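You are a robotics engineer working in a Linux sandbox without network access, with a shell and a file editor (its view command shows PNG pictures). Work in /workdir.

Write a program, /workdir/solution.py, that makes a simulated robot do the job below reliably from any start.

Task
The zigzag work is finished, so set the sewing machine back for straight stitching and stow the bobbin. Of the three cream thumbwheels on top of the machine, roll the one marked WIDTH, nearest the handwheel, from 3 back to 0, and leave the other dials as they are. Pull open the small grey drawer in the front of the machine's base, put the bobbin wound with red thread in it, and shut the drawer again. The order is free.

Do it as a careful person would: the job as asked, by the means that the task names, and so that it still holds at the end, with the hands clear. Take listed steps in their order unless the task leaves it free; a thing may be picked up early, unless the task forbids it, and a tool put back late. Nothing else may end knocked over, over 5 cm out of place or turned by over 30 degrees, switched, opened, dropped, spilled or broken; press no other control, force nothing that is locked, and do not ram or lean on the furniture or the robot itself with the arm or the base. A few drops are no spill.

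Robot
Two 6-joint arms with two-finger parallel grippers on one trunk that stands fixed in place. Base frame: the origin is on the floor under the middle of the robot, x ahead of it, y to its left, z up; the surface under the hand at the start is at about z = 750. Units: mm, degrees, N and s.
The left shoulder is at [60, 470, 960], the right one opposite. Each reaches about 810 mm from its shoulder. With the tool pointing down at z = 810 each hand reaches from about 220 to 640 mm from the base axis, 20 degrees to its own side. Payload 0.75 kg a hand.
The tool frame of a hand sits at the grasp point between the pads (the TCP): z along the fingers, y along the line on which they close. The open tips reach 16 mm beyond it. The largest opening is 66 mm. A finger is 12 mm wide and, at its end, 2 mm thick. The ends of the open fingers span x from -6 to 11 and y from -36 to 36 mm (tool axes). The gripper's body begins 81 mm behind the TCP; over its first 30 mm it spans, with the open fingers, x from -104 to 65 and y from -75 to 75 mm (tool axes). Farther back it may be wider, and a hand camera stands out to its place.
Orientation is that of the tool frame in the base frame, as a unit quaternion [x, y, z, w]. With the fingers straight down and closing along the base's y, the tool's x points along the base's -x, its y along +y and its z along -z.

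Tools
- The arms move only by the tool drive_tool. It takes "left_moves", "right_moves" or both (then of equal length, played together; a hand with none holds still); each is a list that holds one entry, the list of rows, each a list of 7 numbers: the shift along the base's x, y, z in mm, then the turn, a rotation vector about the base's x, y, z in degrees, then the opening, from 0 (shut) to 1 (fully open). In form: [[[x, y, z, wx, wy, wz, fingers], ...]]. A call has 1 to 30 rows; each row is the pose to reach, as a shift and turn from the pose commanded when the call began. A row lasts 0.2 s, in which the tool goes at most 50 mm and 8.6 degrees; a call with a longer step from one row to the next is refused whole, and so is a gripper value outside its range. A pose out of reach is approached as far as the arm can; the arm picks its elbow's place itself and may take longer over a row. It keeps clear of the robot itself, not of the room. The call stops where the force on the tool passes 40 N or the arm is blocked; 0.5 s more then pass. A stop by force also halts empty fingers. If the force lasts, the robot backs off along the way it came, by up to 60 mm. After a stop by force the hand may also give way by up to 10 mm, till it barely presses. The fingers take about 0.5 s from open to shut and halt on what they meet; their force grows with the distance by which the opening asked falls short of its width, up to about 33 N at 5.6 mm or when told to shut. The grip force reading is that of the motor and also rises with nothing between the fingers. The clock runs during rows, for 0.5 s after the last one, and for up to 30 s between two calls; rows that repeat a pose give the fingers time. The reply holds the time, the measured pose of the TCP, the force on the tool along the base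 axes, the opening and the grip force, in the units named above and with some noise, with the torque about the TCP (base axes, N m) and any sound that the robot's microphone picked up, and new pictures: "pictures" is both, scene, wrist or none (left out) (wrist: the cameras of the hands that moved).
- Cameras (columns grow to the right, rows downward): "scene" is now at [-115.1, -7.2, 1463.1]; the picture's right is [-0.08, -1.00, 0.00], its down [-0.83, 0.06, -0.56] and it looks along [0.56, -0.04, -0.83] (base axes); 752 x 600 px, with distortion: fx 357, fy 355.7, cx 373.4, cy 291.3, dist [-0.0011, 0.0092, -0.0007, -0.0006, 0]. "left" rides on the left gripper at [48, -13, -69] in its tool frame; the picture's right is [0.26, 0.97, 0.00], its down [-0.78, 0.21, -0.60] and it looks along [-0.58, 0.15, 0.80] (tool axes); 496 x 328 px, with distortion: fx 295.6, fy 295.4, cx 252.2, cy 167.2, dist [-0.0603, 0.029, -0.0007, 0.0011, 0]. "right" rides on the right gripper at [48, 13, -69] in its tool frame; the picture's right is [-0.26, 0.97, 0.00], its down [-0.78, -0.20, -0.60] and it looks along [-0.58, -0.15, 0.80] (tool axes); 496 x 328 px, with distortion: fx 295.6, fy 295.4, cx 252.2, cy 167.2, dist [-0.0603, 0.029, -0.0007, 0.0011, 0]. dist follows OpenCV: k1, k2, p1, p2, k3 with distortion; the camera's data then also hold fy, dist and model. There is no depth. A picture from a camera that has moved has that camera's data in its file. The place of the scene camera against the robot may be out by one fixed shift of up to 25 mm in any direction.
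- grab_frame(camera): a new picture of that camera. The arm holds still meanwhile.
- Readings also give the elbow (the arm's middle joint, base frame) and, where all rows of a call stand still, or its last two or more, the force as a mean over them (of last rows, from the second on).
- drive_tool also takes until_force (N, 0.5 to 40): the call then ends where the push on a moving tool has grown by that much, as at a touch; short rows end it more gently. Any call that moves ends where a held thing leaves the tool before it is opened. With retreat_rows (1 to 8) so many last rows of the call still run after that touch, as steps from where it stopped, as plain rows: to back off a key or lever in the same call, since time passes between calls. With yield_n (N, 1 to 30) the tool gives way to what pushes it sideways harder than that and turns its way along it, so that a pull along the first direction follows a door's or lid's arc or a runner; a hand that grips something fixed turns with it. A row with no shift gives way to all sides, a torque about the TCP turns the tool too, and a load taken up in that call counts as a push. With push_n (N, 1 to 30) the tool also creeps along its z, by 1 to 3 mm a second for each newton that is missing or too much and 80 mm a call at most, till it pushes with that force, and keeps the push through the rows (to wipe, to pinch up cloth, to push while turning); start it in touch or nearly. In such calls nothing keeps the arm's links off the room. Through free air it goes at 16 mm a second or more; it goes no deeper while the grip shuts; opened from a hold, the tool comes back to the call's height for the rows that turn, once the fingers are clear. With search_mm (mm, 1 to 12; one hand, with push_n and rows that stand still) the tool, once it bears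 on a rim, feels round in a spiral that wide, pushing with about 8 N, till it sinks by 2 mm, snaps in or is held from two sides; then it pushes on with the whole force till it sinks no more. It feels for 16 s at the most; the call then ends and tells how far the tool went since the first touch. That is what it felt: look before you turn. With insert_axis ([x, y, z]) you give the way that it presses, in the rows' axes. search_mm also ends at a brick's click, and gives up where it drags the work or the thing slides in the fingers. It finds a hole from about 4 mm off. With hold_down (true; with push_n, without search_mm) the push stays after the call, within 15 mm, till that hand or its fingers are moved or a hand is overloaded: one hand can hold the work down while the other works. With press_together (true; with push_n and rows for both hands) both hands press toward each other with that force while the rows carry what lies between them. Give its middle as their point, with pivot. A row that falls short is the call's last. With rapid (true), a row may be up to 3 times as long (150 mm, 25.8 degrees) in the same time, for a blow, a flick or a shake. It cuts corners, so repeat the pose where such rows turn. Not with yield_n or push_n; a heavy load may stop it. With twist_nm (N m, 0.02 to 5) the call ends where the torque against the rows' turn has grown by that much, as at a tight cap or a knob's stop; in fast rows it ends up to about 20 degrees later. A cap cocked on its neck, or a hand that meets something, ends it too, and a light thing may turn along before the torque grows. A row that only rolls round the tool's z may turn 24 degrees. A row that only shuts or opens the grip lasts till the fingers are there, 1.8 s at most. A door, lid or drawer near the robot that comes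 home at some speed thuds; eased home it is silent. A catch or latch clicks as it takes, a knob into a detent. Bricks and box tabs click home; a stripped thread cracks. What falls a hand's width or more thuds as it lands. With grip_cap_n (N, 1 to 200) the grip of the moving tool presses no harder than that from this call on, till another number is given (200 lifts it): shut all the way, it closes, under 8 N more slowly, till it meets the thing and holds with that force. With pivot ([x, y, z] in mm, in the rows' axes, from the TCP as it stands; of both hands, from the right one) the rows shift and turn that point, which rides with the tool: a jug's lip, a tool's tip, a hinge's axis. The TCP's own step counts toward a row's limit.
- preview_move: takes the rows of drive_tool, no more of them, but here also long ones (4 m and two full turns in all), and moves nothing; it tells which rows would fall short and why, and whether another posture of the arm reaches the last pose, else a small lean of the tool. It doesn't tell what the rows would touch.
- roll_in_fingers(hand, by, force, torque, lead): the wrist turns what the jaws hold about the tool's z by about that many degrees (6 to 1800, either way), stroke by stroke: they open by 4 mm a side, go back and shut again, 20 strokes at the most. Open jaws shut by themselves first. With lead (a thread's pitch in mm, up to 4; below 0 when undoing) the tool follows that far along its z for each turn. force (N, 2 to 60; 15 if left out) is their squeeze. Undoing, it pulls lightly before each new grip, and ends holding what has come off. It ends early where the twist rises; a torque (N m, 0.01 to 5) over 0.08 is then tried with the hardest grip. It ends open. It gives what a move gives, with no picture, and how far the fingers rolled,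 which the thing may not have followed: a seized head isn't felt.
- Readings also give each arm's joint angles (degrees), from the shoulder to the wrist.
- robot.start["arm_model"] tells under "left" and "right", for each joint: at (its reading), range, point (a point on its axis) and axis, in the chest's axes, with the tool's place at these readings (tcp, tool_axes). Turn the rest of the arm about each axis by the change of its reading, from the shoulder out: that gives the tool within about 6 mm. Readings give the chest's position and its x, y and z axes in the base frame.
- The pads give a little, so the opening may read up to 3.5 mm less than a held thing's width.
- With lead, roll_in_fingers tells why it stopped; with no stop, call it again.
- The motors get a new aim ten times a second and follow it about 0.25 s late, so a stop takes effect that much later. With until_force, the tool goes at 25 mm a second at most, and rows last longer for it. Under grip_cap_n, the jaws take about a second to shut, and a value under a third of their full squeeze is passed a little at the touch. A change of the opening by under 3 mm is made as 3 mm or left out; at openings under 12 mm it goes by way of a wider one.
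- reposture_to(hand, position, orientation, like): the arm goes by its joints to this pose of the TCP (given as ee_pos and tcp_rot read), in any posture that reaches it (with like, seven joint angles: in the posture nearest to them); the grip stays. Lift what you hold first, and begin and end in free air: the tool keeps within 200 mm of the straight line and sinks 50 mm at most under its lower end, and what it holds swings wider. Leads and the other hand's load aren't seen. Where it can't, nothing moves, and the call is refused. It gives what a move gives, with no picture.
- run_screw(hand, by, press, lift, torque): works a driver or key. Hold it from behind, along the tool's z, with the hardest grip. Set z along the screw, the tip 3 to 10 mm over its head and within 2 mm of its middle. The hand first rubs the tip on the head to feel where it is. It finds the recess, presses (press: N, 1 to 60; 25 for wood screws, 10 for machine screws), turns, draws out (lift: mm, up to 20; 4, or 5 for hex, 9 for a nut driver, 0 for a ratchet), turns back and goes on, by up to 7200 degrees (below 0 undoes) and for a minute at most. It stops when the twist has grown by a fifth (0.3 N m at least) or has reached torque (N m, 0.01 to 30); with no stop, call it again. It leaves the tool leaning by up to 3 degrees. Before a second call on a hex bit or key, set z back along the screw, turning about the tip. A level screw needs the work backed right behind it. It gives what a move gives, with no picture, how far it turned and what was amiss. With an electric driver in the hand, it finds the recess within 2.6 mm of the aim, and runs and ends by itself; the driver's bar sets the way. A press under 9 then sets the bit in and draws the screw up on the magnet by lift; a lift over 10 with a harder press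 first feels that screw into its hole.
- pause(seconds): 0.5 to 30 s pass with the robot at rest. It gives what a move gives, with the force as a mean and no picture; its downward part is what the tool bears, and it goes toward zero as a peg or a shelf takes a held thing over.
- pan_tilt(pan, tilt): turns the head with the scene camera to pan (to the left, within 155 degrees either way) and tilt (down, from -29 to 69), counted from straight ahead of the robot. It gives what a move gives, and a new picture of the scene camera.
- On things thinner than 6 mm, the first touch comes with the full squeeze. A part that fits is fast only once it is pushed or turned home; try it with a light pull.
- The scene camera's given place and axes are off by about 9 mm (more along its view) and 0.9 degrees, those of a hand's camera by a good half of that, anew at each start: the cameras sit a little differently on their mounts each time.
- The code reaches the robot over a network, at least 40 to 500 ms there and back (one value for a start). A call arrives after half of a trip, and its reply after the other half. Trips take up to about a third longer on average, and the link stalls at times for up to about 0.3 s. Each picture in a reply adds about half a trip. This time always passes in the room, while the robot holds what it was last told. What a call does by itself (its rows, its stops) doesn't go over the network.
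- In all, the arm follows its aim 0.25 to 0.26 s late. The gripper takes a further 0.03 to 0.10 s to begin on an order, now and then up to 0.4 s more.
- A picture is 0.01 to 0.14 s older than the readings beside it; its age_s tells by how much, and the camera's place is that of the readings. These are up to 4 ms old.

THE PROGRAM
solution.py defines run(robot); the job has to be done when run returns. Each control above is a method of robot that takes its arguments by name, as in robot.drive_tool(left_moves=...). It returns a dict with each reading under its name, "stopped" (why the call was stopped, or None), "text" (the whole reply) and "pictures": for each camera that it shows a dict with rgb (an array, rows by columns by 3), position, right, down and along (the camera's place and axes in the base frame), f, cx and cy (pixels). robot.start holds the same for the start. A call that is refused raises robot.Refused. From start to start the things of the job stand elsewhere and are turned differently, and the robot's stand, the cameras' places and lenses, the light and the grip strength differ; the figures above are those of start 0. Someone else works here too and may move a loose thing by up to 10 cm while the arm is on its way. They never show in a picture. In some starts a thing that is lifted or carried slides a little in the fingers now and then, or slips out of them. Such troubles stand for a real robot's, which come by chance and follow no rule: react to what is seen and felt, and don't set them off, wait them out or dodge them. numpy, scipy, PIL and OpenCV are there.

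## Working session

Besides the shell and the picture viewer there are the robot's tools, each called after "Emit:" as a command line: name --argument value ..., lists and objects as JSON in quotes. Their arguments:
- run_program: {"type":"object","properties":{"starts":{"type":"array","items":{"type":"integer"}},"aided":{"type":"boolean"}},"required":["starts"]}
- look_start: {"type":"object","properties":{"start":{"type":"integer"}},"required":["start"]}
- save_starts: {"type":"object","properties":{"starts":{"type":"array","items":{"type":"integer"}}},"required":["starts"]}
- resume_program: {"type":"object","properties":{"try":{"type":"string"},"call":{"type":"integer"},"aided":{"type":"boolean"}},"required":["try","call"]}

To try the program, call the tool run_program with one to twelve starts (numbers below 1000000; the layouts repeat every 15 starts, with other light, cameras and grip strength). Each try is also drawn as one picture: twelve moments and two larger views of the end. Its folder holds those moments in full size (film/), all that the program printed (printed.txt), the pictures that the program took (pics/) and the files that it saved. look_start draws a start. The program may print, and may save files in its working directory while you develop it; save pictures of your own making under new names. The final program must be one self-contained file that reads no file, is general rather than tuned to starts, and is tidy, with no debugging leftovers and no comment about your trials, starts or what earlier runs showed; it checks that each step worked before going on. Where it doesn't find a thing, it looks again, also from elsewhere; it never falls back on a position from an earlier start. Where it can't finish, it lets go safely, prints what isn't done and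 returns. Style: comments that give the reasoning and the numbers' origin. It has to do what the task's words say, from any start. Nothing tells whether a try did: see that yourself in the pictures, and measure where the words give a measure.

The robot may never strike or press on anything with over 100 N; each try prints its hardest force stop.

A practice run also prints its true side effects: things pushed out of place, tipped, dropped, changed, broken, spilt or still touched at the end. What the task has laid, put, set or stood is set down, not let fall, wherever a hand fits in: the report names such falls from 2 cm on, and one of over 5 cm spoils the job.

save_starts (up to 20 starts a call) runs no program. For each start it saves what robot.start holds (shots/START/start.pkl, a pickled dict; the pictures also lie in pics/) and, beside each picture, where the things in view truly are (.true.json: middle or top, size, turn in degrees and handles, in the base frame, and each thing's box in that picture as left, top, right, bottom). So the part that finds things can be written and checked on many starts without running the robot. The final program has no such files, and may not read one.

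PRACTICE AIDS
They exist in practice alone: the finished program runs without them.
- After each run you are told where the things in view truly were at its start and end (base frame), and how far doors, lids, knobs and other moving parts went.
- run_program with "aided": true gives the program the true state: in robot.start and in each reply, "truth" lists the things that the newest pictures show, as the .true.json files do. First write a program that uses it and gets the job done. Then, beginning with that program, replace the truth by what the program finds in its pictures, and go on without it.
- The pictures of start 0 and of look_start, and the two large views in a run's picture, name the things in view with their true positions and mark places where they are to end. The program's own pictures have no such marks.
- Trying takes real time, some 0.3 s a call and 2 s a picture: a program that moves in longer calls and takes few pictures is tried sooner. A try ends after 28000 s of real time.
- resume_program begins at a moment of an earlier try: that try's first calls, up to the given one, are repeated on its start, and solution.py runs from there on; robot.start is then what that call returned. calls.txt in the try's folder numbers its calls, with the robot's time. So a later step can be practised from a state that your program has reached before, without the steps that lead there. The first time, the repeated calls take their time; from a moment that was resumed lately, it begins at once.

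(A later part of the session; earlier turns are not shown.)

View /workdir/v/a.png

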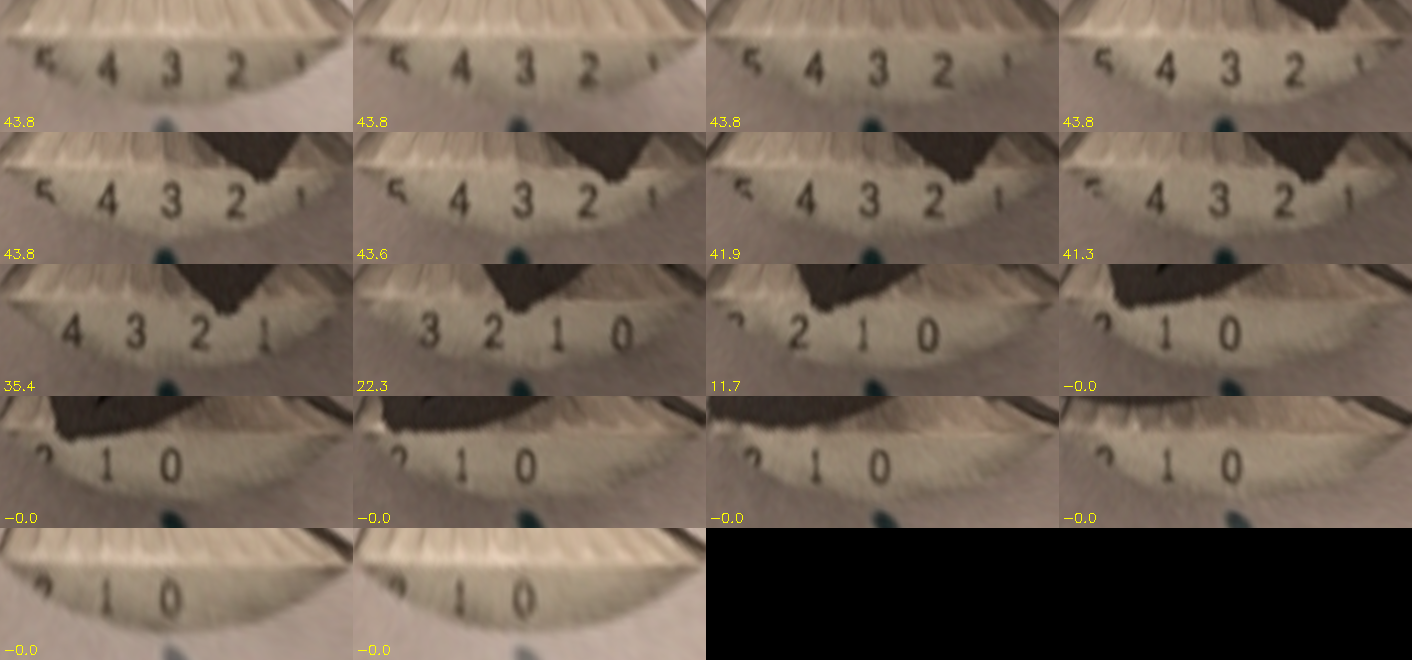

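```bash
cd /workdir/dev && ls -la && cat p1_vision.py
```

```text
total 123572
drwxr-xr-x 2 agent agent     4096 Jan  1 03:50 .
drwxr-xr-x 8 agent agent     4096 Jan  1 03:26 ..
-rw-r--r-- 1 agent agent     2375 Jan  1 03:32 align.py
-rw-r--r-- 1 agent agent     2833 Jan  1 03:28 base.py
-rw-r--r-- 1 agent agent     1654 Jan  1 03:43 cf.py
-rw-r--r-- 1 agent agent     1919 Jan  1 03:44 cf2.py
-rw-r--r-- 1 agent agent     7867 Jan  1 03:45 cm.pkl
-rw-r--r-- 1 agent agent     4157 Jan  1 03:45 cm.py
-rw-r--r-- 1 agent agent     2530 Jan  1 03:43 dv.py
-rw-r--r-- 1 agent agent     1460 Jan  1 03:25 e1.py
-rw-r--r-- 1 agent agent     1780 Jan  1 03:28 e2.py
-rw-r--r-- 1 agent agent     1318 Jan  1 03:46 e3.py
-rw-r--r-- 1 agent agent      769 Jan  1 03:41 fr.py
-rw-r--r-- 1 agent agent     1606 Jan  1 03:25 kin.py
-rw-r--r-- 1 agent agent      661 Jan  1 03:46 logwrap.py
-rw-r--r-- 1 agent agent      813 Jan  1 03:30 mont.py
-rw-r--r-- 1 agent agent      462 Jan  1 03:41 o2.py
-rw-r--r-- 1 agent agent     2245 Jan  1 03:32 ortho.py
-rw-r--r-- 1 agent agent    10278 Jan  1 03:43 p1_vision.py
-rw-r--r-- 1 agent agent     3303 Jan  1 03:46 p2_model.py
-rw-r--r-- 1 agent agent     4667 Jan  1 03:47 p3_hand.py
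-rw-r--r-- 1 agent agent 63209073 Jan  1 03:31 sfm.pkl
-rw-r--r-- 1 agent agent     4601 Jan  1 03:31 sfm.py
-rw-r--r-- 1 agent agent 63209104 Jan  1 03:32 sfm2.pkl
-rw-r--r-- 1 agent agent     1017 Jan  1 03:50 w1.py
import itertools
import math

import cv2
import numpy as np
from scipy.spatial.transform import Rotation

# ---------------------------------------------------------------- geometry


def vec(*numbers):
    return np.array(numbers, float)


def turn(rotation_vector):
    return Rotation.from_rotvec(rotation_vector, degrees=True).as_matrix()


def turn_vector(matrix):
    return Rotation.from_matrix(matrix).as_rotvec(degrees=True)


class Frame:
    """A rigid pose: the axes (columns of R) and the origin t of one frame in another."""

    def __init__(self, R=np.eye(3), t=(0, 0, 0)):
        self.R, self.t = np.array(R, float), np.array(t, float)

    def __call__(self, points):
        return np.asarray(points, float) @ self.R.T + self.t

    def __matmul__(self, other):
        return Frame(self.R @ other.R, self(other.t))

    def inverse(self):
        return Frame(self.R.T, -self.t @ self.R)

    def moved(self, shift, rotation_vector=(0, 0, 0), pivot=(0, 0, 0)):
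        """This frame turned about a pivot and shifted, all given in its own axes."""
        R = turn(rotation_vector)
        return self @ Frame(R, shift + (pivot - R @ pivot))


# ---------------------------------------------------------------- outlines in pictures
#
# A thing is described by an outline: short pieces of its edges, one a row, as
# [x, y, z, direction x, y, z, kind, radius].  The kind says what a piece looks like.
# For the two kinds of edge, the warmer or lighter side lies on the left of the piece as
# it runs in the picture.  A radius moves the piece to that side: the flank of a rod.

WARM, LIGHT, INK = range(3)  # colour edge, brightness edge, thin dark line
PROFILES = np.array([[-1, 0, 1], [-1, 0, 1], [0.5, -1, 0.5]])  # right of, on, left of it
CONTRAST = vec(0.05, 0.20, 0.08)  # answers of that size are clear ones


def path(kind, points, step=2.0, radius=0.0):
    rows = []
    for a, b in zip(np.array(points, float), np.array(points[1:], float)):
        length = np.linalg.norm(b - a)
        count = max(1, round(length / step))
        rows += [[*(a + (b - a) * (k + 0.5) / count), *((b - a) / length), kind, radius]
                 for k in range(count)]
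    return np.array(rows)


def arc(kind, centre, u, v, count, start=0, end=360):
    """Part of an ellipse, running from the half axis u toward the half axis v."""
    a = np.radians(start + (end - start) * (np.arange(count) + 0.5) / count)[:, None]
    along = np.cos(a) * v - np.sin(a) * u
    along *= np.sign(end - start) / np.linalg.norm(along, axis=1, keepdims=True)
    return np.c_[centre + np.cos(a) * u + np.sin(a) * v, along, np.full(count, kind), np.zeros(count)]


class Picture:
    """One picture with its lens.  Poses handed to it are those of a thing in the camera's frame."""

    def __init__(self, data):
        self.rgb = data["rgb"].astype(np.float32)
        self.focal = vec(data["f"], data.get("fy", data["f"]))
        self.centre = vec(data["cx"], data["cy"])
        self.dist = np.array(data.get("dist", np.zeros(5)), float)
        axes = np.column_stack([data["right"], data["down"], data["along"]])
        self.camera = Frame(Rotation.from_matrix(axes).as_matrix(), data["position"])
        self.free = np.ones(self.rgb.shape[:2], np.uint8)  # 0 where the fingers hide the view
        # Ratios and logarithms hardly change with light and shadow; the constants keep the
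        # grain of dark parts from counting.
        total = self.rgb.sum(axis=2)
        light = np.log(total + 45)
        self.planes = [(self.rgb[..., 0] - self.rgb[..., 2]) / (total + 45), light, light]

    def project(self, points):
        depth = np.maximum(points[..., 2], 1)
        x, y = np.clip(points[..., 0] / depth, -2, 2), np.clip(points[..., 1] / depth, -2, 2)
        k1, k2, p1, p2, k3 = self.dist
        r = x * x + y * y
        gain = 1 + r * (k1 + r * (k2 + r * k3))
        return self.centre + self.focal * np.stack([x * gain + 2 * p1 * x * y + p2 * (r + 2 * x * x),
                                                    y * gain + 2 * p2 * x * y + p1 * (r + 2 * y * y)], -1)

    def ray(self, pixel):
        """The direction of a pixel in the camera's frame, with a depth of 1."""
        flat = ((np.asarray(pixel, float) - self.centre) / self.focal).reshape(1, 1, 2)
        return np.append(cv2.undistortPoints(flat, np.eye(3), self.dist).ravel(), 1)

    def shows(self, pixels):
        u, v = np.moveaxis(np.rint(pixels).astype(int), -1, 0)
        height, width = self.free.shape
        inside = (u > 2) & (u < width - 3) & (v > 2) & (v < height - 3)
        return inside & (self.free[v.clip(0, height - 1), u.clip(0, width - 1)] > 0)

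    def trace(self, outline, pose):
        """Where the pieces fall in the picture, and the unit vectors to their left."""
        points = pose(outline[:, :3])
        along = outline[:, 3:6] @ pose.R.T
        side = np.cross(along, points)
        points = points + outline[:, 7:] * side / np.linalg.norm(side, axis=1, keepdims=True)
        pixels = self.project(points)
        du, dv = (self.project(points + 0.1 * along) - pixels).T
        return points, pixels, np.c_[dv, -du] / (np.hypot(du, dv)[:, None] + 1e-9)

    def answer(self, outline, pixels, normals, blur):
        """How much the picture looks like each piece at pixels[trial, piece]; 1 is clear."""
        kinds = outline[:, 6].astype(int)
        result = np.zeros(pixels.shape[:2], np.float32)
        for kind in set(kinds):
            plane, these = cv2.GaussianBlur(self.planes[kind], (0, 0), blur), kinds == kind
            reach = 1.5 * blur + (1 if kind == INK else 0)
            for side, weight in zip((-1, 0, 1), PROFILES[kind] / CONTRAST[kind]):
                if weight:
                    at = (pixels[:, these] + side * reach * normals[these]).astype(np.float32)
                    result[:, these] += weight * cv2.remap(plane, at, None, cv2.INTER_LINEAR,
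                                                           borderMode=cv2.BORDER_REPLICATE)
        return result * self.shows(pixels)

    def match(self, outline, pose, reach):
        """Look up to reach pixels to both sides of each piece for its edge."""
        points, pixels, normals = self.trace(outline, pose)
        steps = np.arange(-reach, reach + 0.1, 0.25)
        answers = self.answer(outline, pixels + steps[:, None, None] * normals, normals, 0.9)
        peaks = (answers[1:-1] >= answers[:-2]) & (answers[1:-1] > answers[2:]) & (answers[1:-1] > 0.35)
        merit = peaks * np.sqrt(answers[1:-1].clip(0)) * np.exp(-(steps[1:-1, None] / reach) ** 2)
        return points, pixels, normals, steps[1:-1][merit.argmax(axis=0)], merit.max(axis=0) > 0

    def refine(self, outline, pose, sure_mm, sure_deg, reaches=(8, 5, 3, 2.5, 2.5)):
        """Pull a pose onto the edges by robust least squares; the given one counts as sure to
        sure_mm and sure_deg.  Returns the pose and which pieces are in view and which agree."""
        pivot = outline[:, :3].mean(axis=0)
        prior = np.diag(np.r_[np.ones(3) / sure_mm, np.ones(3) / sure_deg] ** 2)
        total = np.zeros(6)
        for reach in reaches:
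            now = pose.moved(total[:3], total[3:], pivot)
            points, pixels, normals, misses, found = self.match(outline, now, reach)
            by_shift = np.stack([((self.project(points + 0.01 * axis) - pixels) * normals).sum(1) / 0.01
                                 for axis in pose.R.T], axis=1)
            by_turn = np.radians(np.cross((points - now(pivot)) @ pose.R, by_shift))
            slopes, step = np.c_[by_shift, by_turn], np.zeros(6)
            for _ in range(5):  # neighbouring pieces err alike, so each counts as sure to 1.5 px only
                weights = found / (1 + ((misses - slopes @ step) / (0.3 * reach)) ** 2) / 1.5 ** 2
                step = np.linalg.solve(slopes.T * weights @ slopes + prior,
                                       slopes.T * weights @ misses - prior @ total)
            total += step
        pose = pose.moved(total[:3], total[3:], pivot)
        _, pixels, _, misses, found = self.match(outline, pose, 2.5)
        return pose, self.shows(pixels), found & (np.abs(misses) < 1.3)

    def find(self, outline, pose, span_mm, span_deg=0, axis=None, sure_deg=3.0, blur=2.5):
        """Search for a thing within span_mm (one number, or one for each of its axes) and span_deg
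        about axis (the line of sight if None).  Returns its pose, the share of the pieces in view
        that agree with the picture, and the share that is in view."""
        pivot = outline[:, :3].mean(axis=0)
        sight = pose(pivot)
        if axis is None:
            axis = pose.R.T @ sight / np.linalg.norm(sight)
        # Trials lie so close that one of them is within the blur of the truth.
        pitch = 2 * blur * max(sight[2], 50) / self.focal[0]
        pitch_deg = math.degrees(pitch / np.linalg.norm(outline[:, :3] - pivot, axis=1).mean())
        span = np.broadcast_to(span_mm, 3)
        shifts = np.array(list(itertools.product(*(spread(s, pitch) for s in span))))
        few = outline[::1 + len(outline) // 120]
        trials = []
        for angle in spread(span_deg, pitch_deg):
            turned = pose.moved(np.zeros(3), angle * axis, pivot)
            points, _, normals = self.trace(few, turned)
            scores = np.concatenate([
                np.tanh(self.answer(few, self.project(points + (part @ pose.R.T)[:, None]), normals, blur)).sum(1)
                for part in np.array_split(shifts, 1 + len(shifts) // 4000)])
            for _ in range(4):
                k = scores.argmax()
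                trials.append((scores[k], Frame(turned.R, turned.t + pose.R @ shifts[k])))
                scores[np.abs(shifts - shifts[k]).max(axis=1) < 2.5 * pitch] = -np.inf
        trials.sort(key=lambda trial: -trial[0])
        fits = [self.refine(outline, start, np.maximum(span, 10), sure_deg) for _, start in trials[:6]]
        pose, seen, agree = max(fits, key=lambda fit: fit[2].sum() - 0.3 * fit[1].sum())
        return pose, agree.sum() / max(1, seen.sum()), seen.mean()


def spread(span, pitch):
    """Even steps from -span to span, no wider than pitch, with 0 among them."""
    return np.linspace(-span, span, 2 * math.ceil(span / pitch) + 1)
```

```bash
cd /workdir/dev && cat p2_model.py p3_hand.py logwrap.py e3.py dv.py w1.py
```

```text
# ---------------------------------------------------------------- what the things look like
#
# The machine's frame has its origin on the table under the middle of the base, x toward the
# machine's back, y toward the needle end and z up.  All sizes are in mm and were measured on
# the machine by triangulation from close pictures.

X, Y, Z = np.eye(3)
TABLE_Z = 750.0


def lid(x, y):
    """A point on the machine's top, which slopes down to the front from x = -34 on."""
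    return x, y, min(296.3, 296.3 + 0.4 * (x + 34.2))


MACHINE = np.vstack([
    arc(WARM, vec(-76.5, -90, 234), 7.9 * Z, -7.9 * Y, 16),  # teal middle of the length dial
    arc(WARM, vec(-76.5, -121, 154), 13.7 * Z, -13.7 * Y, 20),  # and of the stitch selector
    path(LIGHT, [(-62, 180, 173.5), (-62, 100, 173.5)], 8),  # cream body against the grey bed
    path(LIGHT, [(-62, 85, 194), (-62, -25, 194)], 8),
    path(LIGHT, [(-62, -45.9, 175), (-62, -45.9, 80)], 8),
    path(LIGHT, [(-62, -52, 71.8), (-62, -185, 71.8)], 8),
    path(WARM, [(-80, -180, 4.8), (-80, -45, 4.8)], 9),  # grey base against the wood
    path(WARM, [(-80, 95, 4.8), (-80, 180, 4.8)], 9),
    path(WARM, [(-70, 196.6, 68.8), (0, 196.6, 68.8)], 9),
    path(WARM, [(-62, 185.5, 180), (-62, 185.5, 286), lid(-34, 185.5), lid(63, 185.5)], 9),  # ends
    path(WARM, [lid(63, -191.2), lid(-34, -191.2)], 9),
    path(WARM, [(-62, -191.2, 286), (-62, -191.2, 80)], 9),
    path(LIGHT, [lid(63.6, -185), lid(63.6, -85)], 8),  # back edge of the top
    path(INK, [(-62, 151.3, 238), (-62, 151.3, 283)], 8)])  # slot of the take-up lever

WHEEL_MARKS = np.vstack([  # what is printed and cut round the WIDTH wheel
    path(INK, [lid(-46.7, -92), lid(-46.1, -92)], 0.2),  # index dot
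    path(INK, [lid(-46.4, -91.7), lid(-46.4, -92.3)], 0.2),
    path(LIGHT, [lid(-41.3, -73.7), lid(-38.8, -73.7), lid(-38.8, -77.7)], 1),  # corners of the slot
    path(LIGHT, [lid(-38.8, -107.8), lid(-38.8, -111.8), lid(-41.3, -111.8)], 1),
    path(INK, [lid(-41.8 + side, -113 - 2.65 * k)  # zigzag sign
               for k, side in enumerate((0, 0.2, -0.5, 0.6, -0.9, 1.1, -1.5, 1.6, -1.9))], 1.5),
    arc(INK, vec(*lid(-20.1, -98.9)), 4.9 * X, -4.9 * Y, 14),  # bobbin sign
    arc(INK, vec(*lid(-25, -98.9)), 4.9 * X, -4.9 * Y, 8, 90, 270),
    path(INK, [lid(2, -65.7), lid(-17.6, -65.7), lid(-17.6, -79), lid(30, -79)], 3)])  # carrying handle

# The drawer's handle is a U of 6 mm rod; its frame has the machine's axes and lies in the
# middle of the bar.
HANDLE_SHUT = vec(-102, 25, 39)
HANDLE_AXIS = [(15, -22.5, 0), (5, -22.5, 0), (1.5, -21, 0), (0, -17.5, 0),
               (0, 17.5, 0), (1.5, 21, 0), (5, 22.5, 0), (15, 22.5, 0)]
HANDLE = np.vstack([path(WARM, HANDLE_AXIS, 1.5, 3), path(WARM, HANDLE_AXIS[::-1], 1.5, 3)])

TIP = vec(4.3, 0, 16)  # middle of the fingers' end edges, in the tool's frame
FULL_GAP = 66.0


def finger_corners(gap, side):
    """The last 30 mm of a finger as its own camera sees it, in the tool's frame."""
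    corners = np.array([(15.3, 14.1, -14), (9.1, 1.5, 16), (9.3, 0, 16), (-0.6, 0, 15.8), (-11.2, 2.7, -14)])
    return (corners + gap / 2 * Y) * vec(1, side, 1)


OPEN_FINGERS = np.vstack([path(LIGHT, finger_corners(FULL_GAP, -1)),
                          path(LIGHT, finger_corners(FULL_GAP, 1)[::-1])])


# ---------------------------------------------------------------- the hands


class Trouble(Exception):
    """A step can't be done; the text says why."""


def attitude(yaw=0.0, tilt=0.0, roll=0.0):
    """Tool axes: fingers down, swung by tilt toward the heading yaw.  With no roll the camera is
    on the side away from that heading and looks along it."""
    return turn(yaw * Z) @ turn(-tilt * Y) @ np.diag([-1.0, 1.0, -1.0]) @ turn(roll * Z)


class Hand:
    """One arm.  Positions are those of its readings, which are some mm off, so each hand keeps
    its own idea of where a thing is, found with its own camera against its own fingers."""

    def __init__(self, robot, side):
        self.robot, self.side = robot, side
        self.skew = np.eye(3)  # true attitude = skew @ read attitude
        self.take(robot.start)
        self.grip = 1.0
        self.mount = self.pose.inverse() @ Picture(robot.start["pictures"][side]).camera

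    def take(self, reply):
        self.reply = reply
        self.read_axes = Rotation.from_quat(reply[self.side + "_tcp_rot"]).as_matrix()
        self.gap = reply[self.side + "_opening"]
        self.force = vec(*reply[self.side + "_wrist_force"])

    @property
    def pose(self):
        return Frame(self.skew @ self.read_axes, self.reply[self.side + "_ee_pos"])

    @property
    def tip(self):
        return self.pose(TIP)

    def drive(self, rows, **options):
        moves = {self.side + "_moves": [[[float(number) for number in row] for row in rows]]}
        self.take(self.robot.drive_tool(**moves, **options))
        self.grip = rows[-1][6]
        return self.reply["stopped"]

    def shift(self, by, turn_by=(0, 0, 0), step=25.0, rest=1, **options):
        """Move the command in a straight line by rows of at most step mm and 7 degrees."""
        by, turn_by = vec(*by), vec(*turn_by)
        count = max(1, math.ceil(np.linalg.norm(by) / step), math.ceil(np.linalg.norm(turn_by) / 7))
        calls = math.ceil(count / 27)
        count = math.ceil(count / calls)
        for _ in range(calls):
            rows = [[*(by * k / count / calls), *(turn_by * k / count / calls), self.grip]
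                    for k in range(1, count + 1)]
            stopped = self.drive(rows + rows[-1:] * rest, **options)
            if stopped:
                return stopped
        return None

    def set_grip(self, opening, **options):
        self.drive([[0, 0, 0, 0, 0, 0, opening]] * 3, **options)

    def reach(self, tip, axes, within=6.0, step=25.0, tries=6):
        """Bring the fingertips to a point.  Friction leaves the soft arm up to 20 mm short of its
        command, so what is still missing is added until the readings agree."""
        for k in range(tries):
            turn_by = turn_vector(self.skew.T @ axes @ self.read_axes.T)
            if np.linalg.norm(tip - self.tip) < within and np.linalg.norm(turn_by) < 3:
                return True
            stopped = self.shift(tip - axes @ TIP - self.pose.t, turn_by, step)
            print('   reach', self.side[0], k, (tip - self.tip).round(1), turn_vector(axes @ self.pose.R.T).round(1), self.force, stopped or '')
        return False

    def picture(self):
        self.drive([[0, 0, 0, 0, 0, 0, self.grip]], pictures="wrist")
        return Picture(self.reply["pictures"][self.side])

    def calibrate(self, picture):
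        """The camera sits up to 16 mm off its stated place: find it from the open fingers."""
        stated = Frame(self.read_axes, self.pose.t).inverse() @ picture.camera
        tool, agree, _ = picture.find(OPEN_FINGERS, stated.inverse(), 20, sure_deg=0.6)
        print('   calibrate', self.side, agree, tool.inverse().t)
        if agree > 0.8:
            self.mount = tool.inverse()
        return agree > 0.8

    def hide_fingers(self, picture):
        for side in (-1, 1):
            corners = picture.project(self.mount.inverse()(finger_corners(self.gap, side)))
            corners[[0, -1]] += 20 * (corners[[0, -1]] - corners[[1, -2]])
            cv2.fillPoly(picture.free, [np.rint(corners).astype(np.int32)], 0)
        picture.free = cv2.erode(picture.free, np.ones((7, 7)))
        return picture

    def in_camera(self, frame):
        return (self.pose @ self.mount).inverse() @ frame

    def adopt(self, frame, seen):
        """Take over a thing's pose as seen by the camera.  The thing stands upright at a known
        heading, so a different attitude is the hand's error; a different place is the thing's."""
        tool = (self.mount @ seen).inverse()
        self.skew = frame.R @ tool.R @ self.read_axes.T
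        return Frame(frame.R, self.pose.t - frame.R @ tool.t)


import pickle
np.set_printoptions(precision=1, suppress=True, linewidth=200)
class Log:
    def __init__(s, robot):
        s.r = robot; s.start = robot.start; s.Refused = robot.Refused; s.items = [('start', {}, robot.start)]
    def __getattr__(s, name):
        f = getattr(s.r, name)
        def g(**kw):
            out = f(**kw); s.items.append((name, kw, out)); return out
        return g
    def save(s):
        pickle.dump(s.items, open('log.pkl', 'wb'))
def truth(r, name):
    for t in r.get('truth') or []:
        if t['name'] == name: return t
    return {}
def run(robot):
    robot = Log(robot)
    try: main(robot)
    finally: robot.save()
def main(robot):
    h = Hand(robot, 'right')
    M = Frame(np.eye(3), vec(*truth(robot.start, 'accessory drawer')['handles'][0]) - HANDLE_SHUT + [15, -20, 10])
    h.reach(M((-130, -95, 370)), attitude(0, 12), 10)
    pic = h.picture(); h.calibrate(pic); h.hide_fingers(pic)
    seen, q, s = pic.find(MACHINE, h.in_camera(M), 50, 6, blur=3.5); M = h.adopt(M, seen); print('far', q, s, M.t, turn_vector(h.skew))
    ALL = np.vstack([MACHINE, WHEEL_MARKS]); A = attitude(0, 22)
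    def look(tag):
        nonlocal M
        pic = h.hide_fingers(h.picture())
        seen, v, a = pic.refine(ALL, h.in_camera(M), 4, 1); M = h.adopt(M, seen)
        print(tag, 'q', a.sum(), v.sum(), 'M', M.t, 'skew', turn_vector(h.skew), 'tip', M.inverse()(h.tip), 'read', M.inverse()(h.pose.t), 'F', h.force, 'ANGLE', truth(h.reply, 'stitch width dial').get('now'))
    P = vec(-41.5, -102, 297)
    h.reach(M(P - 35 * A[:, 2]), A, 5); look('35')
    h.set_grip(0); look('shut')
    h.reach(M(P - 18 * A[:, 2]), A, 2); look('18')
    h.reach(M(P - 6 * A[:, 2]), A, 1.5); look('6')
    for k in range(4):
        h.shift(M.R @ (4 * A[:, 2]), step=2); look('down')
    for k in range(8):
        h.shift(4 * Y, step=2); look('stroke')
    h.shift(-45 * A[:, 2], step=8); look('up')
    h.shift(-20 * A[:, 2] - 12 * Y, step=8); look('up')
import pickle, time, glob, json, sys
from p1_vision import *
from mont import mont
from scipy.optimize import least_squares
np.set_printoptions(precision=1,suppress=True,linewidth=200)
def draw(pic,outline,pose,k=2,gamma=0.7,im=None):
    if im is None:
        im=(255*(pic.rgb[...,::-1]/255)**gamma).astype(np.uint8); im[pic.free==0]//=2; im=cv2.resize(im,None,fx=k,fy=k,interpolation=cv2.INTER_CUBIC)
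    _,px,n,m,f=pic.match(outline,pose,2.5)
    for p,nn,mm,ff in zip(px,n,m,f):
        if np.abs(p).max()<2000:
            q=((p+.5)*k-.5); c=(0,255,0) if ff and abs(mm)<1.3 else (0,0,255)
            cv2.line(im,tuple(np.rint(q*16).astype(int)),tuple(np.rint((q+nn*2.5)*16).astype(int)),c,1,cv2.LINE_AA,4)
    return im
def calibrate(build,params,views,sig,reaches=(4,3,2.5,2.5),psig=2.0,fixed=()):
    """views: list of [pic,pose,(pose prior)] ; build(params)->outline of constant length"""
    keys=[k for k in params if k not in fixed]; x0=np.array([params[k] for k in keys],float); x=x0.copy()
    B=lambda x: build({**params,**dict(zip(keys,x))})
    d=np.zeros((len(views),6)); pr=np.diag(np.r_[np.ones(3)/sig[0],np.ones(3)/sig[1]]**2)
    for reach in reaches:
        o=B(x); os_=[B(x+1e-3*e) for e in np.eye(len(x))]; piv=o[:,:3].mean(0)
        S=np.diag(np.ones(len(x))/psig**2); b=-S@(x-x0); keep=[]; res=[]
        for v,dd in zip(views,d):
            pic,p0=v[:2]; P=p0.moved(dd[:3],dd[3:],piv)
            _,px,n,m,f=pic.match(o,P,reach)
            Jp=np.stack([((pic.trace(o,p0.moved((dd+1e-3*e)[:3],(dd+1e-3*e)[3:],piv))[1]-px)*n).sum(1)/1e-3 for e in np.eye(6)],1)
            Jx=np.stack([((pic.trace(oo,P)[1]-px)*n).sum(1)/1e-3 if len(oo)==len(o) else 0*m for oo in os_],1)
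            w=f/(1+(m/(0.3*reach))**2)
            A=Jp.T*w@Jp+pr; C=Jp.T*w@Jx; g=Jp.T*w@m-pr@dd; Ai=np.linalg.inv(A)
            S=S+Jx.T*w@Jx-C.T@Ai@C; b=b+Jx.T*w@m-C.T@Ai@g; keep.append((Ai,C,g)); res+=list(m[f])
        dx=np.linalg.solve(S,b); x=x+dx
        for dd,(Ai,C,g) in zip(d,keep): dd+=Ai@(g-C@dx)
        print('reach',reach,'n',len(res),'mad',np.median(np.abs(res)).round(2),'rms',np.std(res).round(2))
    sd=np.sqrt(np.diag(np.linalg.inv(S)))
    print(', '.join(f'{k}={v:.2f}({s:.2f})' for k,v,s in zip(keys,x,sd)))
    return {**params,**dict(zip(keys,x))},[v[1].moved(dd[:3],dd[3:],piv) for v,dd in zip(views,d)]
def tool(r,side): return Frame(Rotation.from_quat(r[side+'_tcp_rot']).as_matrix(),r[side+'_ee_pos'])
def log(run): return pickle.load(open(glob.glob(f'/workdir/runs/{run}_*/log.pkl')[0],'rb'))
from dv import *
exec(open('p2_model.py').read()); exec(open('p3_hand.py').read())
L=log('007')
class R: start=L[0][2]
h=Hand(R,'right'); M=Frame(np.eye(3),(453.5,0,748)); h.skew=turn([1.8,.7,-.8]); ALL=np.vstack([MACHINE,WHEEL_MARKS]); ims=[];lab=[]; first=True
for n,kw,r in L[1:]:
    if 'right' not in r.get('pictures',{}): continue
    h.take(r); pic=Picture(r['pictures']['right'])
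    if first: h.calibrate(pic); first=False; continue
    h.hide_fingers(pic); seen,v,a=pic.refine(ALL,h.in_camera(M),4,1); M=h.adopt(M,seen)
    T={t['name']:t for t in r['truth']}
    A,Rr=np.meshgrid(np.radians(np.arange(-40,40.1,.25)),np.arange(31,19,-.1))
    P=np.stack([0*A-44.4,-92.8-Rr*np.sin(A),270+Rr*np.cos(A)],-1); uv=pic.project(seen(P)).astype(np.float32)
    ims.append(cv2.remap(pic.rgb[...,::-1],uv,None,cv2.INTER_CUBIC).clip(0,255).astype(np.uint8)); lab.append(T['stitch width dial']['now']); print(T.get('spool cap',{}).get('yaw'),T.get('spool cap',{}).get('tilt'),end='; ')
mont(ims,'../v/a.png',4,1.1,lab)
```

```bash
cd /workdir/dev && cat mont.py base.py kin.py; ls ../shots/0 ../shots/0/pics; cat ../shots/0/pics/*scene.true.json | head -80
```

```text
import cv2,glob,sys,numpy as np,os
def mont(ims,out,cols=4,scale=0.75,labels=None):
    ims=[cv2.resize(i,None,fx=scale,fy=scale,interpolation=cv2.INTER_AREA if scale<1 else cv2.INTER_CUBIC) for i in ims]
    H=max(i.shape[0] for i in ims); W=max(i.shape[1] for i in ims)
    ims=[cv2.copyMakeBorder(i,0,H-i.shape[0],0,W-i.shape[1],cv2.BORDER_CONSTANT) for i in ims]
    if labels:
        for i,l in zip(ims,labels): cv2.putText(i,str(l),(3,i.shape[0]-6),0,0.45,(0,255,255),1)
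    while len(ims)%cols: ims.append(ims[0]*0)
    cv2.imwrite(out,np.vstack([np.hstack(ims[i:i+cols]) for i in range(0,len(ims),cols)]))
if __name__=='__main__':
    out,cols,scale=sys.argv[1],int(sys.argv[2]),float(sys.argv[3]); f=sys.argv[4:]
    mont([cv2.imread(x) for x in f],out,cols,scale,[os.path.basename(x)[:-4] for x in f])
import pickle, math
import numpy as np, cv2
from scipy.spatial.transform import Rotation as Rot

DOWN = np.diag([-1.0, 1.0, -1.0])
def rot(axis, deg):
    return Rot.from_euler(axis, deg, degrees=True).as_matrix()
def att(yaw=0, tilt=0, roll=0):
    return rot('z', yaw) @ rot('y', -tilt) @ DOWN @ rot('z', roll)
def rotvec(R):
    return Rot.from_matrix(R).as_rotvec(degrees=True)
def from_rotvec(v):
    return Rot.from_rotvec(v, degrees=True).as_matrix()

class Log:
    """wraps the robot and keeps each reply"""
    def __init__(s, robot):
        s.r = robot; s.start = robot.start; s.Refused = robot.Refused; s.items = [('start', {}, robot.start)]
    def __getattr__(s, name):
        f = getattr(s.r, name)
        def g(**kw):
            out = f(**kw); s.items.append((name, kw, out)); return out
        return g
    def save(s):
        pickle.dump(s.items, open('log.pkl', 'wb'))

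class Arm:
    def __init__(s, robot, side):
        s.robot, s.side = robot, side
        s.take(robot.start); s.grip = min(1.0, robot.start[side + '_opening'] / 66)
    def take(s, r):
        s.r = r
        s.p = np.array(r[s.side + '_ee_pos'], float)
        s.R = Rot.from_quat(r[s.side + '_tcp_rot']).as_matrix()
        s.F = np.array(r[s.side + '_wrist_force'], float)
    def drive(s, rows, **kw):
        r = s.robot.drive_tool(**{s.side + '_moves': [[[float(x) for x in row] for row in rows]]}, **kw)
        s.take(r); s.grip = rows[-1][6]
        return r
    def move(s, d, w=(0, 0, 0), grip=None, step=30., turn=7., hold=0, **kw):
        d = np.array(d, float); w = np.array(w, float)
        g = s.grip if grip is None else grip
        n = max(1, math.ceil(np.linalg.norm(d) / step), math.ceil(np.linalg.norm(w) / turn))
        rows = [[*(d * k / n), *(w * k / n), g] for k in range(1, n + 1)]
        return s.drive(rows + [rows[-1]] * hold, **kw)
    def goto(s, p, R, **kw):
        return s.move(np.array(p) - s.p, rotvec(R @ s.R.T), **kw)
    def show(s, tag=''):
        r = s.r
        print(tag, s.side, 't', r['t'], 'p', s.p.round(1), 'F', s.F, 'open', r[s.side + '_opening'], 'ff', r[s.side + '_finger_force'], 'q', r[s.side + '_joint angles'], r['stopped'])

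class CArm(Arm):
    """tracks the commanded pose"""
    def __init__(s, robot, side):
        super().__init__(robot, side); s.cp, s.cR = s.p.copy(), s.R.copy()
    def drive(s, rows, **kw):
        r = super().drive(rows, **kw)
        s.cp = s.cp + rows[-1][:3]; s.cR = from_rotvec(rows[-1][3:6]) @ s.cR
        return r
    def goto(s, p, R, **kw):
        return s.move(np.array(p) - s.cp, rotvec(R @ s.cR.T), **kw)
    def show(s, tag=''):
        r = s.r
        print(tag, s.side[0], 't', r['t'], 'cmd', s.cp.round(1), 'err', (s.p - s.cp).round(1), rotvec(s.R @ s.cR.T).round(1), 'F', s.F, 'op', r[s.side + '_opening'], r['stopped'] or '')
from base import *
from scipy.optimize import least_squares
AM = pickle.load(open('/workdir/shots/0/start.pkl','rb'))['arm_model']
def fk(side,q,full=False):
    m=AM[side]; R=np.eye(3); t=np.zeros(3); pts=[]
    for i in range(7):
        p=np.array(m['point'][i]); pts.append(R@p+t+[0,0,960])
        if i==2: continue
        Ri=from_rotvec(np.array(m['axis'][i])*(q[i]-m['at'][i]))
        t=R@(p-Ri@p)+t; R=R@Ri
    P=R@np.array(m['tcp'])+t+[0,0,960]; RR=R@np.array(m['tool_axes']).T
    return (P,RR,pts) if full else (P,RR)
def ik(side,p,R,q0=None):
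    m=AM[side]; idx=[0,1,3,4,5,6]
    lo=np.array([m['range'][i][0] for i in idx]); hi=np.array([m['range'][i][1] for i in idx])
    q=np.array(m['at'] if q0 is None else q0,float)
    def f(x):
        q[idx]=x; P,RR=fk(side,q); return np.r_[P-p,3*rotvec(RR@R.T)]
    r=least_squares(f,np.clip(q[idx],lo+1e-3,hi-1e-3),bounds=(lo,hi)); q[idx]=r.x
    return q.copy(),np.linalg.norm(r.fun)
if __name__=='__main__':
    np.set_printoptions(precision=0,suppress=True,linewidth=200)
    for w in [(409,-93),(459,-93),(459,-193),(409,-43),(459,-43),(509,-43)]:
        for yaw,tilt in [(0,20),(0,35),(0,50),(20,35),(45,30)]:
            R=att(yaw,tilt); p=np.array([*w,1046])-16*R[:,2]
            print('wheel',w,yaw,tilt,*ik('right',p,R))
    for side,sg in (('left',1),):
      for h in [(348,25),(253,25),(398,-75),(303,-75),(348,75)]:
        for yaw,tilt,roll in [(0,45,0),(0,20,0),(0,30,90),(0,30,-90),(-60,40,0),(-90,40,0)]:
            R=att(yaw*sg,tilt,roll); p=np.array([*h,789])
            print('drawer',side,h,yaw,tilt,roll,*ik(side,p,R))
../shots/0:
pics
start.pkl

../shots/0/pics:
000_left.json
000_left.png
000_left.true.json
000_right.json
000_right.png
000_right.true.json
000_scene.json
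000_scene.png
000_scene.true.json
{"time_s": 0.0, "things": [{"name": "stitch width dial", "centre": [409.0, -93.0, 1020.0], "handles": [[409.0, -103.0, 1044.0]], "moves": "turns", "axis": [1.0, 0.0, 0.0], "pivot": [411.0, -93.0, 1019.0], "now": 43.8, "shut_open": [0.0, 88.0], "box": [377, 175, 397, 181]}, {"name": "accessory drawer", "centre": [416.0, 25.0, 778.0], "handles": [[348.0, 25.0, 789.0]], "moves": "slides", "axis": [-1.0, 0.0, 0.0], "now": 0.0, "shut_open": [0.0, 95.0], "box": [305, 276, 363, 291]}, {"name": "bobbin", "centre": [399.0, 322.0, 756.0], "size": [20.0, 20.0, 12.0], "yaw": 144.0, "tilt": 0, "foot_top_z": [750.0, 762.0], "box": [206, 283, 216, 293]}, {"name": "handwheel", "centre": [454.0, -203.0, 987.0], "handles": [[454.0, -204.0, 987.0]], "moves": "turns", "axis": [0.0, -1.0, 0.0], "pivot": [454.0, -201.0, 987.0], "now": -0.0, "shut_open": [0.0, 360.0], "box": [437, 165, 447, 203]}, {"name": "sewing pedal", "centre": [399.0, -400.0, 787.0], "moves": "turns", "axis": [0.0, -1.0, 0.0], "pivot": [456.0, -400.0, 771.0], "now": -0.0, "shut_open": [0.0, 12.0], "box": [485, 246, 534, 278]}, {"name": "winder spindle", "centre": [444.0, -112.0, 1054.0], "moves": "turns", "axis": [0.0, 0.0, 1.0], "pivot": [444.0, -112.0, 1045.0], "now": 0.0, "shut_open": [0.0, 360.0], "box": [393, 156, 398, 165]}, {"name": "thread tension dial", "centre": [408.0, 105.0, 1020.0], "handles": [[408.0, 111.0, 1045.0]], "moves": "turns", "axis": [1.0, 0.0, 0.0], "pivot": [411.0, 105.0, 1019.0], "now": 41.1, "shut_open": [0.0, 110.0], "box": [266, 181, 288, 187]}, {"name": "foot control", "centre": [400.0, -400.0, 763.0], "size": [88.0, 130.0, 26.0], "yaw": -90.0, "tilt": 0, "foot_top_z": [750.0, 776.0], "box": [482, 245, 531, 290]}, {"name": "stitch length dial", "centre": [381.0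, -90.0, 984.0], "handles": [[380.0, -90.0, 984.0]], "moves": "turns", "axis": [1.0, 0.0, 0.0], "pivot": [388.0, -90.0, 984.0], "now": 100.0, "shut_open": [0.0, 200.0], "box": [376, 203, 397, 223]}, {"name": "power switch", "centre": [435.0, -196.0, 855.0], "moves": "slides", "axis": [0.0, 0.0, 1.0], "now": -0.0, "shut_open": [0.0, 9.0]}, {"name": "stitch selector dial", "centre": [381.0, -121.0, 904.0], "handles": [[380.0, -121.0, 904.0]], "moves": "turns", "axis": [1.0, 0.0, 0.0], "pivot": [388.0, -121.0, 904.0], "now": 60.0, "shut_open": [0.0, 180.0], "box": [387, 230, 412, 251]}, {"name": "felt pen", "centre": [239.0, 650.0, 756.0], "size": [11.0, 11.0, 122.0], "yaw": -90.0, "tilt": 90, "foot_top_z": [749.0, 763.0], "box": [27, 334, 52, 372]}]}
```

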